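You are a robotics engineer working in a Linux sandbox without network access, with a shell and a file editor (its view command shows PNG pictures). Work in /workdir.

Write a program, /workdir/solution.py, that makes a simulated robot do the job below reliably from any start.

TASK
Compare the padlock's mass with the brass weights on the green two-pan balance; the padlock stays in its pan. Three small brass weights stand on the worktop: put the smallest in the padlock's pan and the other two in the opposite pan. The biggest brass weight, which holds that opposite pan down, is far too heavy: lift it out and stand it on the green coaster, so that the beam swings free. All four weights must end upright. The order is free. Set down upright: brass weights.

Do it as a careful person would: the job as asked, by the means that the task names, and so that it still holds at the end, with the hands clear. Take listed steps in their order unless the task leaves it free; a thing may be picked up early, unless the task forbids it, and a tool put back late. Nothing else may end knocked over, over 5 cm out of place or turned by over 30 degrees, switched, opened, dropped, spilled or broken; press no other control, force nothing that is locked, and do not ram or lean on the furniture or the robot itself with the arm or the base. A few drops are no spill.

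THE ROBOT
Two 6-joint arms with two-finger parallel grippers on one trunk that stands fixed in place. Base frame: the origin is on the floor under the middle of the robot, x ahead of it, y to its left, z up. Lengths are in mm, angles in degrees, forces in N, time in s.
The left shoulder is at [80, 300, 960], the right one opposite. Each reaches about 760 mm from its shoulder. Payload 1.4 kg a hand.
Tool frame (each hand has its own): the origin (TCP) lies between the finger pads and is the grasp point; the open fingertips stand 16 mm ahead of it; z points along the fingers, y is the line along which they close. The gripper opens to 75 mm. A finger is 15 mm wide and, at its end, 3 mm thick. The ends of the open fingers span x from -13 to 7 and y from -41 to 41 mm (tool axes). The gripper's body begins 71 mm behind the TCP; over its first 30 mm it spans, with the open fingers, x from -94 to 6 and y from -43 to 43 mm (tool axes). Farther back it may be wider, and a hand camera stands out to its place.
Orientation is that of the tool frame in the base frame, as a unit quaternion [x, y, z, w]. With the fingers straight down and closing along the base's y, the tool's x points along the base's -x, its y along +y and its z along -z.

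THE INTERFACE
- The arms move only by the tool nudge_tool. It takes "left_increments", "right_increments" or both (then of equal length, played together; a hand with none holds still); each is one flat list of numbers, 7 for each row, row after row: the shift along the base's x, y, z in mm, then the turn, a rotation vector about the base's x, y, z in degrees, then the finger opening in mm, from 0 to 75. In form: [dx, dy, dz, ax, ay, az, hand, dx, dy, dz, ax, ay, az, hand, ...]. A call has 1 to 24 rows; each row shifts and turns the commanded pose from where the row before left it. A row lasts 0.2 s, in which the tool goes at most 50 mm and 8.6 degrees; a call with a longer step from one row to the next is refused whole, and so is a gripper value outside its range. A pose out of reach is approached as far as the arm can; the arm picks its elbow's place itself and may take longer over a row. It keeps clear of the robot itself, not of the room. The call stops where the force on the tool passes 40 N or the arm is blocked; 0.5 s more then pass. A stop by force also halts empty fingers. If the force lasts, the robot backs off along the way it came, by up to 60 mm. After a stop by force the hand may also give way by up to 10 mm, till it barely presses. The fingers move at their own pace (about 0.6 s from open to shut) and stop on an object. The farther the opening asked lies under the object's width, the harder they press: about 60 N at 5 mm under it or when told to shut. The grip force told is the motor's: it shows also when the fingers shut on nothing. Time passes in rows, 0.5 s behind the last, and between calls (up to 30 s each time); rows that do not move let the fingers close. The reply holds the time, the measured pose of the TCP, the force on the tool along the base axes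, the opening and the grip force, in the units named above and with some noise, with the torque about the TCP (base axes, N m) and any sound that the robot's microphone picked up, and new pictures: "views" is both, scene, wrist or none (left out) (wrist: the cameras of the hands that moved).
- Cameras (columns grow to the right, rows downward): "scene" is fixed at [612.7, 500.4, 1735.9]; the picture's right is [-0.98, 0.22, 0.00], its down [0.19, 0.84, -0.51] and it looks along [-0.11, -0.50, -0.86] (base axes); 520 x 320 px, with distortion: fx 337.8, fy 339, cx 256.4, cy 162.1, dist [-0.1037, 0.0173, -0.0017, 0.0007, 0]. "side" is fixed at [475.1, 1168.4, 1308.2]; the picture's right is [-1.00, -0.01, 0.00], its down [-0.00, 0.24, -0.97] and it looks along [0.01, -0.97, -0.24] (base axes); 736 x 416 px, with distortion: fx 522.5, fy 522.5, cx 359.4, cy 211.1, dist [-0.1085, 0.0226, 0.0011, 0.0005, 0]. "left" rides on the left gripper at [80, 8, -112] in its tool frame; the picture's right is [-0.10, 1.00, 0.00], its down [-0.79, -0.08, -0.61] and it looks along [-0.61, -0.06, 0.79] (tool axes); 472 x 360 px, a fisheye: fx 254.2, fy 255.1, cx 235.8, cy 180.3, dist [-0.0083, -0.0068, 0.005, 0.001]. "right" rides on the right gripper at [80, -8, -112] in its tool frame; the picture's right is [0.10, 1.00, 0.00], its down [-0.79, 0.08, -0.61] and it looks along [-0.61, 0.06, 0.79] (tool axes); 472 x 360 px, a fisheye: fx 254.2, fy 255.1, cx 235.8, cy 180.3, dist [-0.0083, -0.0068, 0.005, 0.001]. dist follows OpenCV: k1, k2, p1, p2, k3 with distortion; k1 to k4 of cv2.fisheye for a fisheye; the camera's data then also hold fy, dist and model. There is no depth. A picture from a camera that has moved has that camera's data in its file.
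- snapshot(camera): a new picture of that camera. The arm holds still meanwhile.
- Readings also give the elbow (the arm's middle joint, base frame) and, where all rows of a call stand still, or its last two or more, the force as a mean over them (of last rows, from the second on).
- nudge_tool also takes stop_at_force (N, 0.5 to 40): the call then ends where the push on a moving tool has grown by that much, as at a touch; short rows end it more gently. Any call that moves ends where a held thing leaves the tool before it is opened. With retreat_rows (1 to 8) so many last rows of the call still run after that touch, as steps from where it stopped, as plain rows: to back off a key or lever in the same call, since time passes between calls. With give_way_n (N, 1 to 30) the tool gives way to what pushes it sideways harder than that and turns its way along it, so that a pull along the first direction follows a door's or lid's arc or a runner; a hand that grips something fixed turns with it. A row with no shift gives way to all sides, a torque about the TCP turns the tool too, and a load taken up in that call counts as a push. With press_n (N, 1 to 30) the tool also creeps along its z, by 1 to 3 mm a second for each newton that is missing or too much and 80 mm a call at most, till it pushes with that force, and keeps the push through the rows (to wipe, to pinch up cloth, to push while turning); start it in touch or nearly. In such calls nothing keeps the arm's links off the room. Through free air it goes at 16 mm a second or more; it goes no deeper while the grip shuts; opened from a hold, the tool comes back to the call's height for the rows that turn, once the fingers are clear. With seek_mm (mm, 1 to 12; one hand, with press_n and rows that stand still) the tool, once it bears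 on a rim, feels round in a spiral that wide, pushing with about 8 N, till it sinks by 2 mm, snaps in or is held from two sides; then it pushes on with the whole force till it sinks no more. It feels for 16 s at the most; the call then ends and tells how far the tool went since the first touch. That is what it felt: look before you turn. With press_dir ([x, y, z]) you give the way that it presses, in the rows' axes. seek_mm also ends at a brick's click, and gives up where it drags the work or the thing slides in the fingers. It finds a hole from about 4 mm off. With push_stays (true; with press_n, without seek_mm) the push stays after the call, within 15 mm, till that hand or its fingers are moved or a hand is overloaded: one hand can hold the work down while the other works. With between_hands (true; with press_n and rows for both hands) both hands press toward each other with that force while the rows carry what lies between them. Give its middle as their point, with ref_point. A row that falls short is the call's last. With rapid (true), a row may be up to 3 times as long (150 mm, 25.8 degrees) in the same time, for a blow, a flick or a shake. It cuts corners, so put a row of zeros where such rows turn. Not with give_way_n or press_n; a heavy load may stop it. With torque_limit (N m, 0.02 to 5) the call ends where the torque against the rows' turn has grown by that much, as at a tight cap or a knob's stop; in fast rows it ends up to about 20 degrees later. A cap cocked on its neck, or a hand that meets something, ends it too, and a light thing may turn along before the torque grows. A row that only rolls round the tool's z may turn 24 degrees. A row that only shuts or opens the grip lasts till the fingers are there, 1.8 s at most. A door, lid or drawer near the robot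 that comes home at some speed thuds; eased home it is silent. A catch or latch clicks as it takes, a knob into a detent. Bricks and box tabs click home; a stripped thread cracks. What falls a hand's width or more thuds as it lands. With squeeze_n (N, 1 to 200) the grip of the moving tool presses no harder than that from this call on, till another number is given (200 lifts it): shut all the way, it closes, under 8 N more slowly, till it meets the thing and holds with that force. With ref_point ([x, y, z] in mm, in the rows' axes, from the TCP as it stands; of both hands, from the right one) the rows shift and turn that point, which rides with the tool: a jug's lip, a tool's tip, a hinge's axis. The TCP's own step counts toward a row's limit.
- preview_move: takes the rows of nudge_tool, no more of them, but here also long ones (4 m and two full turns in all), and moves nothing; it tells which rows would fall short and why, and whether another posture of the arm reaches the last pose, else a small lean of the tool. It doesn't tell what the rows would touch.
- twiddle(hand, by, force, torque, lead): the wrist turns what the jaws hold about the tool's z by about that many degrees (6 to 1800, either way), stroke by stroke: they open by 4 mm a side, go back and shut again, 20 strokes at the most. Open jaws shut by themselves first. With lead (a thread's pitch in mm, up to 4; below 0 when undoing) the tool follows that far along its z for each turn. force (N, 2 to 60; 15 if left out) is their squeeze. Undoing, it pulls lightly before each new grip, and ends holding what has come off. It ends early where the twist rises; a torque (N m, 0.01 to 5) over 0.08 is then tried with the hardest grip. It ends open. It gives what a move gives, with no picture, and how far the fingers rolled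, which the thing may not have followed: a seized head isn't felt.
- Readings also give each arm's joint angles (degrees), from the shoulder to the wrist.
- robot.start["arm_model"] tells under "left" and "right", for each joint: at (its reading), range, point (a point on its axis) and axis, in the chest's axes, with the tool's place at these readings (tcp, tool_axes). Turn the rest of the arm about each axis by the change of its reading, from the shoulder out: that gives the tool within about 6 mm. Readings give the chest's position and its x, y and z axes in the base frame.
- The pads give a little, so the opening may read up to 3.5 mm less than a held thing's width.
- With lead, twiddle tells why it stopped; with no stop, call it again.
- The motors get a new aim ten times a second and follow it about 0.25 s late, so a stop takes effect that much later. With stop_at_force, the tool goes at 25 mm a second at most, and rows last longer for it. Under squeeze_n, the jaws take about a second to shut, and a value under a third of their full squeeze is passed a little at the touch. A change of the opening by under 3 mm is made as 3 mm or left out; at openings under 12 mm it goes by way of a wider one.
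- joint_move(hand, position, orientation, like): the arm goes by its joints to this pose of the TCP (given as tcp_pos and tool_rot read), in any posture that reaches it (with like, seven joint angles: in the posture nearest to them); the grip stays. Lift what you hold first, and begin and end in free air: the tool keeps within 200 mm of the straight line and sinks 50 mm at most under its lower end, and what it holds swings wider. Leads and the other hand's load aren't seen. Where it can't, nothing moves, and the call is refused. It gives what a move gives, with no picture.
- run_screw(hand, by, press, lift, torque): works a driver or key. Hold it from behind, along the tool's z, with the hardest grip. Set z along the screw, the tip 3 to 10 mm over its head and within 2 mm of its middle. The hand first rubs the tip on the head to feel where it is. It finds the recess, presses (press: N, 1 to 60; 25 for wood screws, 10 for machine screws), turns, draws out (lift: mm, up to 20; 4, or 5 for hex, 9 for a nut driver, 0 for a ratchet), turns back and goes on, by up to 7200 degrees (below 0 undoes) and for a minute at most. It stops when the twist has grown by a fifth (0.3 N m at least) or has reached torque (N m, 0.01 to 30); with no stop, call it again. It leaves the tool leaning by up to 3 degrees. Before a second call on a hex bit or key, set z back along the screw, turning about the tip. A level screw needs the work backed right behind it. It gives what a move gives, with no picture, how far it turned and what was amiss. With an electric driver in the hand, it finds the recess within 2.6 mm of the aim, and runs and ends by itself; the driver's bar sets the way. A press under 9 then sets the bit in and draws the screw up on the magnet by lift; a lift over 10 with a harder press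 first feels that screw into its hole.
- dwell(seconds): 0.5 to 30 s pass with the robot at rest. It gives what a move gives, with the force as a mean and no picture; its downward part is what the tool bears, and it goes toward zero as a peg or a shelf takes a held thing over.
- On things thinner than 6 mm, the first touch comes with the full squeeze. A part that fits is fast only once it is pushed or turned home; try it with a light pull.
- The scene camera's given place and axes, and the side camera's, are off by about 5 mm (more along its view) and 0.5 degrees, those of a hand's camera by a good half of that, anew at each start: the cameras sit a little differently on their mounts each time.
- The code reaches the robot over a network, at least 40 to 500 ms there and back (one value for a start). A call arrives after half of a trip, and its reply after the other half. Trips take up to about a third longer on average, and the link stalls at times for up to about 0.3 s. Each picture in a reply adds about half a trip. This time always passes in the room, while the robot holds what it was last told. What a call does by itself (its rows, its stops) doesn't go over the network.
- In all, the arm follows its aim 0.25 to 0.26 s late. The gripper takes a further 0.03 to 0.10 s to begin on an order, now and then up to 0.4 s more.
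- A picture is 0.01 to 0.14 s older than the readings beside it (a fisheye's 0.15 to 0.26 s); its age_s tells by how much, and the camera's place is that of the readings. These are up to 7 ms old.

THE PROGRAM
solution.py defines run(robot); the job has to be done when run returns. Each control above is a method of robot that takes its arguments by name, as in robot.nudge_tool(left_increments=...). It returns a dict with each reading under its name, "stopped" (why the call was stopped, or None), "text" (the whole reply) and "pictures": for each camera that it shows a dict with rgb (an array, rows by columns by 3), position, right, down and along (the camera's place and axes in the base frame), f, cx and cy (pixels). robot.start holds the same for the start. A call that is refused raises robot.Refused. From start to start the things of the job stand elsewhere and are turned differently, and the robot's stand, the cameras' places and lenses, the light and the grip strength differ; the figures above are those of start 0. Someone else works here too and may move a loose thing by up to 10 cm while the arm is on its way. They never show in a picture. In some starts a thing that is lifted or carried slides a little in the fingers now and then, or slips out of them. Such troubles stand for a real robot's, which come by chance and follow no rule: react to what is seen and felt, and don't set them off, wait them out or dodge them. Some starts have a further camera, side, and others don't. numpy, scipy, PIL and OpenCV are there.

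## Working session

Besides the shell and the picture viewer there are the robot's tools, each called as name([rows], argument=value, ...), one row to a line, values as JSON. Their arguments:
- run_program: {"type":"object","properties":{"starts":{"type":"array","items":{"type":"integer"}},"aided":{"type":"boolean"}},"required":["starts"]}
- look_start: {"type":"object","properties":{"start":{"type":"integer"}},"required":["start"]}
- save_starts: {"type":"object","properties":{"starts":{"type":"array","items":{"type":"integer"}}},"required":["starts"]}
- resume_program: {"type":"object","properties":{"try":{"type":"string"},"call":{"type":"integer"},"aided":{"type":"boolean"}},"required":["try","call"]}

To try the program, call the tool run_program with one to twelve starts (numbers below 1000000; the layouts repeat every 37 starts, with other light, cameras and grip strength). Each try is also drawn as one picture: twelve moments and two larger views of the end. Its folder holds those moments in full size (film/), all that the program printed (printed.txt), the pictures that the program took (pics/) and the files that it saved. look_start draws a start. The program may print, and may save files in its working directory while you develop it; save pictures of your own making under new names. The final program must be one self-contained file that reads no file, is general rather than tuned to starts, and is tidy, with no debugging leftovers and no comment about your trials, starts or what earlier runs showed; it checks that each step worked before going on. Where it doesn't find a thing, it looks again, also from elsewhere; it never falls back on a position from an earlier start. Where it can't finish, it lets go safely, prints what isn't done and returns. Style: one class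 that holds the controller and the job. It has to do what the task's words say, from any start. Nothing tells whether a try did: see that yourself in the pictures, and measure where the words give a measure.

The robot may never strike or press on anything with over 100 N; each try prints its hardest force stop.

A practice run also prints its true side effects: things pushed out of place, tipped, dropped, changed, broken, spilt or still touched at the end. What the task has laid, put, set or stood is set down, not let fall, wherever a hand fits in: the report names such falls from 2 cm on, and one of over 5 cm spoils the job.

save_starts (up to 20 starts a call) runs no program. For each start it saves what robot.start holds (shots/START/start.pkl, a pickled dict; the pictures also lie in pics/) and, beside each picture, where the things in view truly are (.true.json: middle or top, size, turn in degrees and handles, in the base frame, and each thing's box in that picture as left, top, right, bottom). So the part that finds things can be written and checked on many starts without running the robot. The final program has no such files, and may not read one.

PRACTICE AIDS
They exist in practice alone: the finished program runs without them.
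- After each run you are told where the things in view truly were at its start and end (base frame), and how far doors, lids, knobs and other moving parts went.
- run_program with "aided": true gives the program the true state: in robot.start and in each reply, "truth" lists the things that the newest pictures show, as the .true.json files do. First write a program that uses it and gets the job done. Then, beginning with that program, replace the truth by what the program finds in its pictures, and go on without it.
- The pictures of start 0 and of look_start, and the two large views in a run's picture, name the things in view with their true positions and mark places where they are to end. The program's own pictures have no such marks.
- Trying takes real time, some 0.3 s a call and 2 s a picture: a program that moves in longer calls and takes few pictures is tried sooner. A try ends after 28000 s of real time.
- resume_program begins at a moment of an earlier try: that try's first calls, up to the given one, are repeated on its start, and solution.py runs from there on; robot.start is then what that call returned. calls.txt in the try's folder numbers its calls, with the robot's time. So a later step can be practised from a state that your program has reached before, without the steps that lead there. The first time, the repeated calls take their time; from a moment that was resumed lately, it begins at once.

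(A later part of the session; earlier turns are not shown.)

```bash
cd /workdir; wc -l src.py; sed -n 1,330p src.py
```

```text
1028 src.py
"""Compare the padlock with the brass weights on the two-pan balance.

Lengths are in mm.  Things are found by fitting their outlines to the edges in a picture.
The hands are not quite where they are read, so each hand picture is first registered on
the balance, which corrects that hand's pose; all poses below are corrected ones.
"""
from itertools import product
from types import SimpleNamespace as Record

import cv2
import numpy as np
from scipy.spatial import ConvexHull
from scipy.spatial.transform import Rotation

UP = np.array([0., 0., 1.])
WORKTOP, FRONT_EDGE = 900., 485.
DIAMETERS = {500: 45., 20: 15.4, 100: 26.3, 50: 20.9}  # by grams, in the order of the work
PAN_RADIUS, PAN_FLOOR, PAN_DEPTH = 68.6, 45., 12.2
PAN_ARM, PAN_LEVEL, PAN_TRAVEL = 99., 996., 16.  # reach of the beam, mid height, half swing
COASTER_RADIUS, COASTER_HEIGHT = 55., 5.
PANS = {"left pan": 1, "right pan": -1}
JOINTS = [0, 1, 3, 4, 5, 6]
PLAY = np.radians([.15, .55, .35, .28, .22, .25])  # by how much a joint trails its aim
FINE_PLAY = np.radians([.1, .55, .3, .2, .15, 0])
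STIFFNESS = np.array([80, 80, 80, 10, 10, 10]) * 1e3  # of the joints, in N mm a radian
RAMP = (80., 38., 14., 0.)  # heights of the stops on the way down to a grip
LOOKOUTS = [[(480, 160, 1110, 50, -15), (465, 180, 1070, 30, -10)],  # x, y, z, tilt, azimuth (left hand)
            [(520, 60, 1120, 50, -5), (470, 40, 1050, 30, -20)],
            [(540, 300, 1110, 50, -35), (500, 330, 1040, 35, -15)]]
GRIP_GAP, RELEASE_GAP = 22., 14.  # by how much the fingers open beyond a weight
FIXED = np.zeros(6)


def unit(v):
    return v / (np.linalg.norm(v, axis=-1, keepdims=True) + 1e-12)


def turn(vector):
    return cv2.Rodrigues(np.asarray(vector, float))[0]


def turn_vector(matrix):
    return Rotation.from_matrix(matrix).as_rotvec()


def heading(degrees):
    return turn(np.radians(degrees) * UP)[:, 0]


def tool_axes(tilt, azimuth):
    """Fingers raised by tilt from straight down, pointing along azimuth, closing level."""
    return turn(np.radians(azimuth) * UP) @ turn([0, -np.radians(tilt), 0]) @ np.diag([-1., 1, -1])


def lathe(*rings, count=48):
    a = np.linspace(0, 2 * np.pi, count, endpoint=False)
    return np.vstack([np.c_[r * np.cos(a), r * np.sin(a), np.full(count, z)] for r, z in rings])


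def grid(*axes):
    return np.array(list(product(*axes)), float)


def ball(radius):
    angles = np.linspace(-np.pi / 2, np.pi / 2, 7)
    return lathe(*zip(radius * np.cos(angles), radius * np.sin(angles)), count=12)


def rounded_box(half_x, half_y, height, radius):
    corners = grid((radius - half_x, half_x - radius), (radius - half_y, half_y - radius),
                   (radius, height - radius))
    points = (corners[:, None] + ball(radius)).reshape(-1, 3)
    return points[ConvexHull(points).vertices]


def moved(pieces, position, axes=np.eye(3)):
    """A solid is a list of convex pieces, each given by its corners."""
    return [piece @ axes.T + position for piece in pieces]


def weight_solid(d):
    return [lathe((d / 2, 0), (d / 2, .76 * d)),
            lathe((.168 * d, .7 * d), (.168 * d, .93 * d)),
            lathe((.168 * d, .915 * d), (.298 * d, 1.025 * d), (.225 * d, 1.155 * d))]


def finger_solid(width):
    """Both fingers in the tool frame, from the tips backward."""
    cuts = [np.array([(5.5, 0, z), (5.5, thick, z), (back, 0, z), (back, max(2, thick / 3), z)])
            for z, thick, back in ((15.7, 2, -6.5), (-4, 6.1, -20.3), (-35, 18.5, -42), (-71, 25, -80))]
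    return [(np.vstack(pair) + [0, width / 2, 0]) * [1, side, 1]
            for pair in zip(cuts, cuts[1:]) for side in (-1, 1)]


HAND_BODY = lathe((50, -71), (50, -170), count=16) * [1, .92, 1] + [-44, 0, 0]
PAN_RIM = lathe((PAN_RADIUS, PAN_DEPTH), count=90)
PAN = np.vstack([PAN_RIM, lathe((48.5, -3.6), count=90)])
BALANCE_BASE = rounded_box(43.7, 140, 26.7, 6)
PADLOCK = [rounded_box(20, 17, 15, 2) + [0, -14, 0],
           lathe((15, 4.5), (15, 10.5), count=24) * [1, 1.1, 1] + [0, 14.5, 0]]


class Weighing:
    """The controller and the job.  A step that fails raises RuntimeError and is tried anew."""

    def __init__(self, robot):
        self.robot = robot
        self.reading = robot.start
        self.balance = self.coaster = self.padlock = None
        self.weights = [Record(grams=grams, size=size, on=None, place=None, goal=None, failures=0)
                        for grams, size in DIAMETERS.items()]
        self.hands = [self.new_hand(name, side) for name, side in (("left", 1), ("right", -1))]

    # ------------------------------------------------------------------ pictures

    def new_hand(self, name, side):
        """Set up a hand; the sight of its own fingertips tells where its camera sits."""
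        hand = Record(name=name, side=side, shift=np.zeros(3), skew=np.eye(3), lag=np.zeros(6),
                      burden=0., opening=75., held=None, hold=None, way_out=None, parked=False, registered=False)
        picture = self.reading["pictures"][name]
        tcp, axes = self.pose(hand)
        camera = self.new_view(picture)
        hand.eye, hand.eye_axes = (camera.origin - tcp) @ axes, axes.T @ camera.axes
        tips = moved(finger_solid(self.reading[name + "_width"])[:4], tcp, axes)
        dark = np.clip((95 - cv2.GaussianBlur(camera.rgb.max(2), (0, 0), .6)) / 25, 0, 1)
        start, _ = self.search(camera, [tips], dark, self.across(camera, tcp, 6, .5))
        found = self.fit(camera, lambda x: [moved(tips, start + x)], FIXED, [4, 4, 4], dark, loose=0)
        if found.good > .3:
            hand.eye = hand.eye - (start + found.x) @ axes
        return hand

    def new_view(self, picture, hand=None):
        """A white-balanced picture with its colour maps and its camera's pose."""
        rgb = picture["rgb"].astype(np.float32)
        greys = cv2.GaussianBlur(rgb, (0, 0), 1.5).reshape(-1, 3)
        greys = greys[(greys[:, 1] > np.percentile(greys[:, 1], 45)) & (greys.max(1) < 245)]
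        rgb = rgb / np.median(greys / greys[:, 1:2], axis=0) * (130 / np.median(greys[:, 1]))
        r, g, b = cv2.GaussianBlur(rgb, (0, 0), .6).transpose(2, 0, 1)
        hue = (g - b) / np.maximum(r - b, 1)
        brass = (np.clip(((r - b) / (r + b + 25) - .15) / .2, 0, 1)
                 * np.clip((hue - .2) / .15, 0, 1) * np.clip((1.3 - hue) / .2, 0, 1))
        green = np.clip(((g - r) / (g + r + 20) - .02) / .04, 0, 1) * (g > .95 * b)
        u, _, vt = np.linalg.svd(np.array([picture["right"], picture["down"], picture["along"]]).T)
        view = Record(rgb=rgb, brass=brass, green=green, free=np.ones_like(brass), hand=hand,
                      focal=np.array([picture["f"], picture.get("fy", picture["f"])]),
                      centre=np.array([picture["cx"], picture["cy"]]),
                      dist=np.array(picture.get("dist", np.zeros(5)), float),
                      fisheye=picture.get("model") == "fisheye",
                      origin=np.array(picture["position"], float), axes=u @ vt,
                      eye=np.zeros(3), eye_axes=np.eye(3))
        if hand:
            view.origin, view.axes = self.pose(hand)
            view.eye, view.eye_axes = hand.eye, hand.eye_axes
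            own = finger_solid(self.reading[hand.name + "_width"]) + [HAND_BODY] + self.load(hand)
            view.free = 1 - self.cover(view, moved(own, view.origin, view.axes))
        return view

    @staticmethod
    def viewpoint(view):
        return view.origin + view.axes @ view.eye

    @staticmethod
    def project(view, points, error=FIXED):
        """Pixels of points, with the camera's carrier shifted and turned by error."""
        local = (points - view.origin - error[:3]) @ view.axes @ turn(error[3:])
        q, k = (local - view.eye) @ view.eye_axes, view.dist
        if view.fisheye:
            angle = np.minimum(np.arctan2(np.linalg.norm(q[..., :2], axis=-1), q[..., 2]), 1.6)
            radius = angle * np.polyval([*k[::-1], 1], angle ** 2)
            return unit(q[..., :2]) * radius[..., None] * view.focal + view.centre
        xy = q[..., :2] / q[..., 2:]
        r2 = (xy ** 2).sum(-1, keepdims=True)
        xy = xy * (np.polyval([k[4], k[1], k[0], 1], r2) + 2 * xy @ k[[3, 2], None]) + r2 * k[[3, 2]]
        return xy * view.focal + view.centre

    @staticmethod
    def rays(view, pixels):
        lens = cv2.fisheye if view.fisheye else cv2
        flat = (np.array(pixels, float).reshape(-1, 1, 2) - view.centre) / view.focal
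        flat = lens.undistortPoints(flat, np.eye(3), view.dist)[:, 0]
        return unit(np.c_[flat, np.ones(len(flat))]) @ (view.axes @ view.eye_axes).T

    def on_plane(self, view, pixels, height):
        eye, rays = self.viewpoint(view), self.rays(view, pixels)
        return eye + rays * (height - eye[2]) / np.minimum(rays[:, 2:], -1e-3)

    def across(self, view, point, radius, step):
        """A grid of shifts square to the line of sight to point."""
        sight = unit(point - self.viewpoint(view))
        side = unit(np.cross(sight, (view.axes @ view.eye_axes)[:, 1]))
        steps = np.arange(-radius, radius + step / 2, step)
        return grid(steps, steps) @ [side, np.cross(sight, side)]

    def cover(self, view, solid, margin=2):
        """The part of the picture that a solid takes up."""
        mask = np.zeros_like(view.brass)
        for piece in solid:
            hull = cv2.convexHull(self.project(view, piece).round().astype(np.int32))
            cv2.fillConvexPoly(mask, hull, 1)
        return cv2.dilate(mask, np.ones((2 * margin + 1,) * 2))

    @staticmethod
    def masked(view, mask):
        return Record(**{**vars(view), "free": view.free * mask})

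    @staticmethod
    def blobs(mask, least):
        """The pixels of each patch of a mask, largest first."""
        count, labels, stats, _ = cv2.connectedComponentsWithStats(mask.astype(np.uint8))
        order = sorted(range(1, count), key=lambda k: -stats[k, 4])
        return [np.argwhere(labels == k)[:, ::-1].astype(float) for k in order if stats[k, 4] >= least]

    @staticmethod
    def sample(image, pixels):
        maps = pixels.reshape(len(pixels), -1, 2).astype(np.float32)
        values = cv2.remap(image, maps, None, cv2.INTER_LINEAR, borderValue=0)
        return values.reshape(pixels.shape[:-1] + image.shape[2:])

    def outline(self, view, solids, step=1.5):
        """Marks along the solids' outlines, each as two corners and a share between them."""
        marks, first = [], 0
        for solid in solids:
            corners = np.vstack(solid) - self.viewpoint(view)
            sight = unit(corners.mean(0))
            side = unit(np.cross(sight, (view.axes @ view.eye_axes)[:, 1]))
            flat = corners @ np.c_[side, np.cross(sight, side)] / (corners @ sight)[:, None]
            flat = (flat * view.focal[0]).astype(np.float32)
            bounds = np.cumsum([0] + [len(piece) for piece in solid])
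            hulls = [a + cv2.convexHull(flat[a:b], returnPoints=False).ravel()
                     for a, b in zip(bounds, bounds[1:])]
            for hull in hulls:
                ahead = np.roll(hull, -1)
                lengths = np.linalg.norm(flat[ahead] - flat[hull], axis=1)
                along = np.arange(step / 2, min(lengths.sum(), 3000), step)
                edge = np.minimum(np.searchsorted(np.cumsum(lengths), along), len(hull) - 1)
                share = 1 - (np.cumsum(lengths)[edge] - along) / lengths[edge]
                a, b = hull[edge], ahead[edge]
                spots = flat[a] + (flat[b] - flat[a]) * share[:, None]
                shown = np.ones(len(spots), bool)
                for other in hulls:
                    if other is not hull:
                        normals = unit(flat[np.roll(other, -1)] - flat[other])[:, ::-1] * [1, -1]
                        shown &= (spots @ normals.T - (flat[other] * normals).sum(1)).max(1) > 1
                marks.append(np.c_[a + first, b + first, share][shown])
            first += len(corners)
        return np.vstack(marks)

    def trace(self, view, solids, marks, error=FIXED):
        """Points, pixels and outward picture normals of an outline's marks."""
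        corners = np.vstack([piece for solid in solids for piece in solid])
        a, b = corners[marks[:, 0].astype(int)], corners[marks[:, 1].astype(int)]
        points = a + (b - a) * marks[:, 2:]
        pixels = self.project(view, points, error)
        tangents = unit(self.project(view, points + .1 * unit(b - a), error) - pixels)
        return points, pixels, tangents[:, ::-1] * [1, -1]

    def edges(self, view, pixels, normals, reach, colour, loose):
        """Offset and trust of the best edge within reach along each normal.

        Edges where colour ends are preferred; loose is the worth of the others.
        """
        steps = np.arange(-reach - 2, reach + 2.01, .25)
        lines = pixels[:, None] + normals[:, None] * steps[:, None]
        aside = .8 * (normals[:, ::-1] * [-1, 1])[:, None]
        rgb = sum(self.sample(view.rgb, lines + k * aside) for k in (-1, 0, 1)) / 3
        rgb = cv2.GaussianBlur(rgb, (9, 1), 2)
        contrast = np.linalg.norm(rgb[:, 5:-11] - rgb[:, 11:-5], axis=2)
        inside = self.sample(colour, lines)
        ending = np.clip(inside[:, 1:-15] - inside[:, 15:-1], loose, 1)
        steps = steps[8:-8]
        peak = np.zeros(contrast.shape, bool)
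        peak[:, 1:-1] = (contrast[:, 1:-1] >= contrast[:, :-2]) & (contrast[:, 1:-1] > contrast[:, 2:])
        score = np.minimum(contrast, 60) ** .5 * ending * peak * np.exp(-.5 * (steps / reach / 1.5) ** 2)
        row, best = np.arange(len(pixels)), np.clip(score.argmax(1), 1, len(steps) - 2)
        a, b, c = (contrast[row, best + k] for k in (-1, 0, 1))
        offset = steps[best] + .25 * np.clip(.5 * (a - c) / np.minimum(a - 2 * b + c, -1e-6), -1, 1)
        trust = np.clip((ending[row, best] - .15) / .4, 0, 1) * np.clip(b / 25, 0, 1) * peak[row, best]
        return offset, trust * self.sample(view.free, lines).min(1)

    def search(self, view, solids, colour, shifts, loose=0.):
        """The shift of the solids at which their outlines are best seen, and its score."""
        points, _, normals = self.trace(view, solids, self.outline(view, solids, 2.))
        every = slice(None, None, 1 + len(points) // 250)
        pixels = self.project(view, points[every, None] + shifts)
        inner, outer = pixels - 1.3 * normals[every, None], pixels + 1.3 * normals[every, None]
        contrast = np.linalg.norm(self.sample(view.rgb, inner) - self.sample(view.rgb, outer), axis=2)
        ending = np.clip(self.sample(colour, inner) - self.sample(colour, outer), loose, 1)
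        score = (np.minimum(contrast / 30, 1) * ending * self.sample(view.free, outer)).mean(0)
        return shifts[score.argmax()], score.max()

    def fit(self, view, model, slack, spread, colour, reaches=(5, 3, 2, 1.5), loose=.3):
        """Fit the solids model(x) to the picture's edges.

        slack and spread are the expected sizes of the camera's pose error and of x.
        """
        scale = np.r_[slack, spread].astype(float)
        state = np.zeros(len(scale))
        for reach in reaches:
            x = state * scale
            solids = model(x[6:])
            marks = self.outline(view, solids)
            _, pixels, normals = self.trace(view, solids, marks, x[:6])
            offset, trust = self.edges(view, pixels, normals, reach, colour, loose if reach <= 3 else 0)
            slopes = np.array([((self.trace(view, model(y[6:]), marks, y[:6])[1] - pixels)
                                * normals).sum(1) for y in x + np.diag(scale) / 1e3]).T * 1e3
            change = np.zeros(len(scale))
            for k in range(8):
                worth = trust / (1 + ((offset - slopes @ change) / max(.4, reach * .7 ** k / 2)) ** 2) ** 2
                change = np.linalg.solve(slopes.T @ (slopes * worth[:, None]) + np.eye(len(scale)),
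                                         slopes.T @ (worth * offset) - state)
            state = state + change
        shown = self.sample(view.free, pixels)
        agreed = (trust * (abs(offset - slopes @ change) < .8)).sum()
        return Record(error=(state * scale)[:6], x=(state * scale)[6:], shown=shown.mean(),
                      good=agreed / max(shown.sum(), .4 * len(shown), 1))

    @staticmethod
    def correct(view, error):
        """Take a fitted pose error over into a view and its hand."""
        view.origin, view.axes = view.origin + error[:3], view.axes @ turn(error[3:])
        if view.hand:
            view.hand.shift = view.hand.shift + error[:3]
            view.hand.skew = view.hand.skew @ turn(error[3:])

    # ------------------------------------------------------------------ finding things

    def pan(self, name, balance=None):
        """The middle of a pan's floor.  A balance is x, y, its yaw and the left pan's rise."""
        x, y, yaw, swing = self.balance if balance is None else balance
        return np.array([x, y, PAN_LEVEL]) + PANS[name] * (turn(yaw * UP) @ [0, PAN_ARM, swing])
```

```bash
cd /workdir; sed -n 330,700p src.py
```

```text
        return np.array([x, y, PAN_LEVEL]) + PANS[name] * (turn(yaw * UP) @ [0, PAN_ARM, swing])

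    def level(self, support):
        if support in PANS:
            return self.pan(support)[2]
        return WORKTOP + COASTER_HEIGHT * (support == "coaster")

    def foot(self, thing):
        return np.r_[thing.place[:2], self.level(thing.on)]

    def balance_solids(self, balance):
        """The base, the pans and, as outlines of their own, the pans' rims."""
        base = moved([BALANCE_BASE], np.r_[balance[:2], WORKTOP], turn(balance[2] * UP))
        return [base] + [[piece + self.pan(name, balance)] for name in PANS for piece in (PAN, PAN_RIM)]

    def find_balance(self, view):
        """The pans are two large brass patches above the worktop; their widths tell their distances."""
        eye, middles = self.viewpoint(view), []
        for blob in self.blobs(view.brass * view.free > .5, 200):
            rays = self.rays(view, cv2.convexHull(blob.astype(np.float32)))
            spans = np.linalg.norm(rays[:, None] - rays, axis=2)
            a, b = np.unravel_index(spans.argmax(), spans.shape)
            middle = eye + unit(rays[a] + rays[b]) * 2 * PAN_RADIUS / spans.max()
            if abs(middle[2] - PAN_LEVEL) < 130 and middle[0] > FRONT_EDGE:
                middles.append(middle)
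        if len(middles) < 2:
            return
        slack, best = [0, 0, 12, .05, .05, .05] if view.hand else [0, 0, 5, .005, .005, .005], .36
        colour = np.maximum(view.brass, view.green)
        for swing in (PAN_TRAVEL, -PAN_TRAVEL):
            ends = np.array(sorted(middles[:2], key=lambda p: -p[1]))
            if view.hand:
                ends = eye + (ends - eye) * 2 * PAN_ARM / np.linalg.norm(ends[0] - ends[1])
            else:
                heights = PAN_LEVEL + PAN_DEPTH + np.array([[swing], [-swing]])
                ends = eye + (ends - eye) * (heights - eye[2]) / (ends[:, 2:] - eye[2])
            beam = ends[0] - ends[1]
            guess = np.r_[ends.mean(0)[:2], np.arctan2(-beam[0], beam[1]), swing]
            shift, _ = self.search(view, self.balance_solids(guess), colour, self.across(view, ends[0], 45, 3))
            found = self.fit(view, lambda x: [moved(solid, shift) for solid in self.balance_solids(guess + x)],
                             slack, [25, 25, .15, 1], colour, (16, 14, 12, 10, 7, 5, 3, 2, 1.5))
            if found.good > best:
                best, self.balance = found.good, guess + found.x
                self.balance[:2] = self.balance[:2] + shift[:2] if view.hand else guess[:2]

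    def register(self, view, swinging):
        """Correct the hand's pose by the balance; if that may have swung, measure the beam too."""
        hand, colour = view.hand, np.maximum(view.brass, view.green)
        slack = [3, 3, 3, .005, .005, .005] if hand.registered else [10, 10, 12, .06, .06, .06]
        swings = [self.balance[3]] + [-PAN_TRAVEL, -8, 0, 8, PAN_TRAVEL] * swinging
        best = None
        for radius in (0, 36) if hand.registered else (36,):
            shifts = self.across(view, np.r_[self.balance[:2], PAN_LEVEL], radius, 2)
            for swing in swings:
                guess = np.r_[self.balance[:3], swing]
                shift, _ = self.search(view, self.balance_solids(guess), colour, shifts)
                found = self.fit(
                    view, lambda x: [moved(s, shift) for s in self.balance_solids(guess + [0, 0, 0, x[0]])],
                    slack, [5 * swinging], colour, (12, 9, 6, 4, 3, 2, 1.5)[0 if radius else 2:])
                if best is None or found.good > best[0] + .02:
                    best = found.good, found.error - np.r_[shift, 0, 0, 0], swing + found.x[0]
            if best[0] > .33:
                self.correct(view, best[1])
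                self.balance[3] = np.clip(best[2], -PAN_TRAVEL, PAN_TRAVEL)
                hand.registered = True
                return True
        return False

    def glance(self, hand):
        """A picture from a hand at rest."""
        self.send(hand, [np.zeros(6)], views="wrist")
        return self.new_view(self.reading["pictures"][hand.name], hand)

    def look(self, hand, swinging=False):
        """A picture from a hand that is high enough to see the balance, registered on that."""
        view = self.glance(hand)
        if self.balance is None:
            self.find_balance(view)
        view.registered = self.balance is not None and self.register(view, swinging)
        return view

    def scan_worktop(self, view):
        """Note the weights on the worktop, told apart by their size, and the coaster."""
        pans = [PAN + self.pan(name) for name in PANS]
        in_pans = [piece for weight in self.weights if weight.on in PANS
                   for piece in moved(weight_solid(weight.size + 4), self.foot(weight))]
        view = self.masked(view, 1 - self.cover(view, pans + in_pans))
        self.find_coaster(view)
        sightings = {}
        for blob in self.blobs(view.brass * view.free > .5, 15)[:12]:
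            middle = self.on_plane(view, blob.mean(0), WORKTOP + 10)[0]
            size = np.sqrt(len(blob)) * np.linalg.norm(middle - self.viewpoint(view)) / view.focal[0]
            middle = self.on_plane(view, blob.mean(0), WORKTOP + .47 * size)[0]
            local = (middle - np.r_[self.balance[:2], 0]) @ turn(self.balance[2] * UP)
            if not (9 < size < 60 and FRONT_EDGE - 20 < middle[0] < 820) or (abs(local[:2]) < [44, 140]).all():
                continue
            on_coaster = self.coaster is not None and np.linalg.norm(middle[:2] - self.coaster) < COASTER_RADIUS
            support = "coaster" if on_coaster else "worktop"
            foot = np.r_[middle[:2], self.level(support)]
            found = self.fit(view, lambda x: [moved(weight_solid(size + x[2]), foot + [*x[:2], 0])],
                             FIXED, [15, 15, size / 4], view.brass, (4, 3, 2, 1.5, 1.5))
            weight = min(self.weights, key=lambda w: abs(np.log(abs(size + found.x[2]) / w.size)))
            good = found.good * found.shown
            if good > sightings.get(weight.grams, [.6])[0] and abs((size + found.x[2]) / weight.size - 1) < .11:
                sightings[weight.grams] = good, weight, support, foot[:2] + found.x[:2]
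        for good, weight, support, place in sightings.values():
            rivals = [other for other in self.weights if other.grams not in sightings
                      and other.on == support and np.linalg.norm(other.place - place) < 14]
            if weight.on in (None, "worktop", "coaster") and (good > .8 or not rivals):
                for other in rivals:
                    other.on = None
                weight.on, weight.place = support, place

    def find_coaster(self, view):
        base = self.cover(view, self.balance_solids(self.balance)[0])
        for blob in self.blobs(view.green * view.free * (1 - base) > .5, 250)[:3]:
            points = self.on_plane(view, blob[::3], self.level("coaster"))
            middle, radius = cv2.minEnclosingCircle(points[:, :2].astype(np.float32))
            if not .7 < radius / COASTER_RADIUS < 1.4:
                continue
            disc = lathe((COASTER_RADIUS, 0), (COASTER_RADIUS, COASTER_HEIGHT)) + [*middle, WORKTOP]
            found = self.fit(view, lambda x: [[disc + x]], FIXED, [20, 20, 3], view.green, (10, 7, 4, 3, 2))
            if found.good > .45:
                self.coaster = middle + found.x[:2]
                return True
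        return False

    def find_in_pan(self, view, weight, name):
        """Search a pan's floor for a standing weight."""
        middle, room = self.pan(name), PAN_FLOOR + 6 - weight.size / 2
        steps = np.arange(-room, room, 1.5)
        shifts = grid(steps, steps, [0])
        shift, _ = self.search(view, [moved(weight_solid(weight.size), middle)], view.brass,
                               shifts[np.linalg.norm(shifts, axis=1) < room], loose=.7)
        found = self.fit(view, lambda x: [moved(weight_solid(weight.size), middle + shift + x)],
                         FIXED, [4, 4, 1], view.brass, (3, 2, 1.5), loose=.6)
        if found.good > .55:
            weight.on, weight.place = name, (middle + shift + found.x)[:2]
        return found.good > .55

    def find_padlock(self, view, name):
        """Search inside a pan's rim for the padlock, lying flat and turned any way."""
        inside = cv2.erode(self.cover(view, [PAN_RIM + self.pan(name)]), np.ones((9, 9)))
        view = self.masked(view, inside)
        steps = np.arange(-28, 28.1, 2)
        tries = [(*self.search(view, [moved(PADLOCK, self.pan(name), turn(yaw * UP))], view.brass,
                               grid(steps, steps, [0]), loose=1), yaw)
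                 for yaw in np.radians(range(0, 360, 10))]
        shift, score, yaw = max(tries, key=lambda t: t[1])
        if score > .55:
            self.padlock = Record(on=name, place=(self.pan(name) + shift)[:2], yaw=yaw)

    def brassiness(self, view, solid):
        """By how much more a solid's part of the picture is brass than its surroundings."""
        inside = self.cover(view, solid, 0) * view.free
        around = (self.cover(view, solid, 5) - self.cover(view, solid, 1)) * view.free
        return (view.brass * (inside / (inside.sum() + 1) - around / (around.sum() + 1))).sum()

    def track(self, view, weight):
        """Measure a weight near its noted place: whether it stands there, or None if that is hidden.

        The known height of its support tells the hand's height.
        """
        eye, foot, loose = self.viewpoint(view), self.foot(weight), .3
        solid = moved(weight_solid(weight.size), foot)
        if weight.on in PANS:
            middle, loose = self.pan(weight.on), .6
            wall = self.cover(view, [PAN + middle])
            if eye[2] > middle[2] + PAN_DEPTH:
                wall = wall * (1 - self.cover(view, [PAN_RIM + middle], margin=0))
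                wall = wall * self.cover(view, [PAN[PAN @ (foot - eye) < 0] + middle])
            view = self.masked(view, 1 - wall)
        pixels = self.trace(view, [solid], self.outline(view, [solid]))[1]
        if eye[2] < WORKTOP + 4 or self.sample(view.free, pixels).mean() < .4:
            return None
        shift, _ = self.search(view, [solid], view.brass, self.across(view, foot, 9, .75), loose)
        found = self.fit(view, lambda x: [moved(solid, shift + x)], FIXED, [6, 6, 6], view.brass,
                         (3, 3, 2, 1.5), loose)
        shift = shift + found.x
        good = max(found.good, self.brassiness(view, moved(solid, shift)) - .25)
        if good < .45 or abs(shift[2]) > 8 or np.linalg.norm(shift) > 18:
            return False
        self.correct(view, np.r_[-shift[2] * UP, 0, 0, 0])
        weight.place = weight.place + shift[:2]
        return True

    def measure_hold(self, view):
        """Measure how the held weight sits between the fingers."""
        hand = view.hand
        foot, axes = hand.hold
        solid = weight_solid(hand.held.size)
        own = Record(**{**vars(view), "free": np.ones_like(view.free)})

        def model(x, shift):
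            return [moved(moved(solid, foot + x[:3], turn([0, x[3], 0]) @ axes), view.origin + shift, view.axes)]

        steps = np.arange(-12, 12.1, .5)
        shifts = np.outer(steps, view.axes @ axes[:, 2])
        shift, _ = self.search(own, model(np.zeros(4), 0), view.brass, shifts, .4)
        found = self.fit(own, lambda x: model(x, shift), FIXED, [3, 1, 3, .06], view.brass, (4, 3, 2, 1.5), .5)
        if found.good > .4:
            hand.hold = foot + found.x[:3] + shift @ view.axes, turn([0, found.x[3], 0]) @ axes

    # ------------------------------------------------------------------ the arms

    def read_pose(self, hand):
        return (np.array(self.reading[hand.name + "_tcp_pos"], float),
                Rotation.from_quat(self.reading[hand.name + "_tool_rot"]).as_matrix())

    def pose(self, hand):
        tcp, axes = self.read_pose(hand)
        return tcp + hand.shift, axes @ hand.skew

    def forward(self, hand, angles):
        """The tool's pose as read at these joint angles, and its Jacobian (turns at 200 mm)."""
        arm = self.robot.start["arm_model"][hand.name]
        axes, origin = np.eye(3), np.array(self.robot.start["chest position"], float)
        points, directions = [], []
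        for joint, angle in zip(JOINTS, angles):
            point, axis = np.array(arm["point"][joint]), np.array(arm["axis"][joint])
            points.append(axes @ point + origin)
            directions.append(axes @ axis)
            swing = turn(axis * (angle - np.radians(arm["at"][joint])))
            origin, axes = origin + axes @ (point - swing @ point), axes @ swing
        tcp, directions = axes @ arm["tcp"] + origin, np.array(directions)
        jacobian = np.c_[np.cross(directions, tcp - points), 200 * directions].T
        return tcp, axes @ np.array(arm["tool_axes"]).T, jacobian

    def inverse(self, hand, tcp, axes, angles):
        """Joint angles near the given ones at which this pose is read, or None."""
        for _ in range(16):
            now, now_axes, jacobian = self.forward(hand, angles)
            error = np.r_[tcp - now, 200 * turn_vector(axes @ now_axes.T)]
            if np.linalg.norm(error) < .03:
                return angles
            step = np.linalg.solve(jacobian.T @ jacobian + 4 * np.eye(6), jacobian.T @ error)
            angles = angles + step * min(1, .5 / abs(step).max())
        return None

    def angles(self, hand):
        read = np.radians(self.reading[hand.name + "_joint angles"])[JOINTS]
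        exact = self.inverse(hand, *self.read_pose(hand), read)
        return read if exact is None else exact

    def reaches(self, hand, tcp, axes):
        """Whether the arm reaches a pose with some stretch and joint range to spare."""
        arm = self.robot.start["arm_model"][hand.name]
        low, high = np.radians(arm["range"])[JOINTS].T
        tcp = tcp - hand.shift + 8 * unit(tcp - self.shoulder(hand))
        angles = self.inverse(hand, tcp, axes @ hand.skew.T, np.radians(arm["at"])[JOINTS])
        return angles is not None and bool(((angles > low + .06) & (angles < high - .06)).all())

    def shoulder(self, hand):
        start = self.robot.start
        return np.add(start["chest position"], start["arm_model"][hand.name]["point"][0])

    def send(self, hand, steps, **options):
        """Play rows of shifts and turns (radians); make sure that nothing was hit or lost."""
        rows = [float(v) for step in steps for v in (*step[:3], *np.degrees(step[3:]), hand.opening)]
        self.reading = self.robot.nudge_tool(**{hand.name + "_increments": rows}, **options)
        weight = hand.held
        if weight and self.reading[hand.name + "_width"] < weight.size - 6:
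            hand.held, hand.burden, weight.on = None, 0., None
            raise RuntimeError(f"the {weight.grams} g weight slipped out")
        if self.reading["stopped"]:
            raise RuntimeError(f"the {hand.name} arm was stopped: {self.reading['stopped']}")

    def set_fingers(self, hand, opening):
        hand.opening = float(opening)
        self.send(hand, np.zeros((2, 6)))

    def aim(self, hand, angles, lag, burden):
        """The pose to command for these joint angles, with burden newtons hanging on the tool."""
        sag = self.forward(hand, angles)[2][2] * burden / STIFFNESS
        return self.forward(hand, angles + lag + sag)[:2]

    def glide(self, hand, tcp, axes, speed, bearing=True):
        """One straight, eased move in which each joint's aim leads by its play and its sag."""
        start, start_axes = self.read_pose(hand)
        shift, swing = tcp - hand.shift - start, turn_vector(axes @ hand.skew.T @ start_axes.T)
        added = (hand.held.grams * .00981 if hand.held and bearing else 0) - hand.burden
        length = np.linalg.norm(shift) + 5 * abs(added)
        count = int(np.clip(np.ceil(1.5 * max(length / speed, np.linalg.norm(swing) / .1)), 1, 22))
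        first = angles = self.angles(hand)
        lag, steps = hand.lag, []
        aim = self.aim(hand, angles, lag, hand.burden)
        for share in (1 - np.cos(np.pi * np.arange(1, count + 1) / count)) / 2:
            ahead = self.inverse(hand, start + share * shift, turn(share * swing) @ start_axes, angles)
            if ahead is None:
                raise RuntimeError(f"a pose is out of the {hand.name} arm's reach")
            lag, angles = np.clip(lag + 4 * (ahead - angles), -PLAY, PLAY), ahead
            before, aim = aim, self.aim(hand, angles, lag, hand.burden + share * added)
            steps.append(np.r_[aim[0] - before[0], turn_vector(aim[1] @ before[1].T)])
        hand.parked, hand.lag, hand.burden = False, lag, hand.burden + added
        self.send(hand, steps + [np.zeros(6)] * 2)
        got = self.angles(hand)
        rest = np.clip(lag + angles - got, -PLAY, PLAY)
        dragged = (abs(got - first) > np.radians(.15)) & ((got - first) * lag > 0)
        hand.lag = np.where(dragged, np.sign(lag) * np.maximum(abs(lag), abs(rest)), rest)

    def move(self, hand, tcp, axes, speed=25.):
        """Go straight to a pose, at speed mm a row at the most."""
        for tolerance in (7, 9, 15):
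            self.glide(hand, tcp, axes, speed)
            if np.linalg.norm(self.pose(hand)[0] - tcp) < tolerance:
                return
        raise RuntimeError(f"the {hand.name} hand doesn't get where it is sent")

    def trim(self, hand, tcp, tolerance):
        """Take out a small position error, mostly by the wrist and by joints that need not reverse."""
        for _ in range(4):
            error = tcp - self.pose(hand)[0]
            if np.linalg.norm(error) < tolerance:
                return
            full = self.forward(hand, self.angles(hand))[2]
            jacobian, ease = full[:3], np.array([1, .36, .36, 4, 4, 0])
            change = ease * (jacobian.T @ np.linalg.solve(jacobian * ease @ jacobian.T, error))
            ease = ease * np.where(change * hand.lag < 0, .25, 1)
            change = ease * (jacobian.T @ np.linalg.solve(jacobian * ease @ jacobian.T + 100 * np.eye(3), error))
            lag = np.clip(hand.lag, -FINE_PLAY, FINE_PLAY)
            hand.lag = np.clip(lag + change, -FINE_PLAY, FINE_PLAY)
            step = full @ (change + hand.lag - lag) / [2, 2, 2, 400, 400, 400]
            self.send(hand, [step, step, np.zeros(6)])

    # ------------------------------------------------------------------ planning

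    @staticmethod
    def load(hand):
        return moved(weight_solid(hand.held.size), *hand.hold) if hand.held else []

    def obstacles(self, without=None):
        """Points on everything near the work, but for one weight."""
        if self.balance is None:
            return np.zeros((1, 3))
        frame = np.vstack([grid(np.linspace(-44, 44, 9), np.linspace(-140, 140, 25), [27]),
                           grid([-20, 20], [-8, 8], [40, 55, 70]),
                           grid([0, 20], np.linspace(-24, 24, 7), np.linspace(75, 135, 7))])
        clouds = moved([frame], np.r_[self.balance[:2], WORKTOP], turn(self.balance[2] * UP))
        pan = lathe((PAN_RADIUS, PAN_DEPTH), (58, 4), (PAN_FLOOR, -6), count=60)
        clouds += [pan + self.pan(name) for name in PANS]
        if self.padlock:
            box = grid(np.linspace(-20, 20, 8), np.linspace(-31, 31, 11), [2, 8, 15])
            clouds += moved([box], self.foot(self.padlock), turn(self.padlock.yaw * UP))
        for weight in self.weights:
            if weight is not without and weight.on not in (None, "hand"):
                rings = np.array([(.5, .1), (.5, .45), (.5, .76), (.3, 1.03), (.2, 1.16)]) * weight.size
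                clouds.append(lathe(*rings, count=14) + self.foot(weight))
        return np.vstack(clouds)

    @staticmethod
    def envelope(hand, width, load=()):
        """The faces of a hand's convex pieces and the corners of its camera, in the tool frame."""
        camera = ball(16) + [85, 8 * hand.side, -118]
        stalk = grid([0, 85], [-5, 5], [-124, -114]) + [0, 6 * hand.side, 0]
        pieces = finger_solid(width) + [HAND_BODY, camera, stalk] + [piece[::4] for piece in load]
        faces = [np.unique(ConvexHull(piece).equations.round(3), axis=0) for piece in pieces]
        return Record(faces=np.vstack(faces), firsts=np.cumsum([0] + [len(f) for f in faces[:-1]]), camera=camera)

    @staticmethod
    def clearance(envelope, obstacles, poses, too_little=-np.inf):
        """The least room that a hand has in these poses; below zero it collides."""
        room = 40.
        for tcp, axes in poses:
            if room < too_little:
                break
            local = (obstacles - tcp) @ axes
            local = local[(abs(local - [0, 0, -70]) < [135, 100, 140]).all(1)]
            if len(local):
                beyond = local @ envelope.faces[:, :3].T + envelope.faces[:, 3]
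                room = min(room, np.maximum.reduceat(beyond, envelope.firsts, axis=1).min())
            camera = envelope.camera @ axes.T + tcp
```

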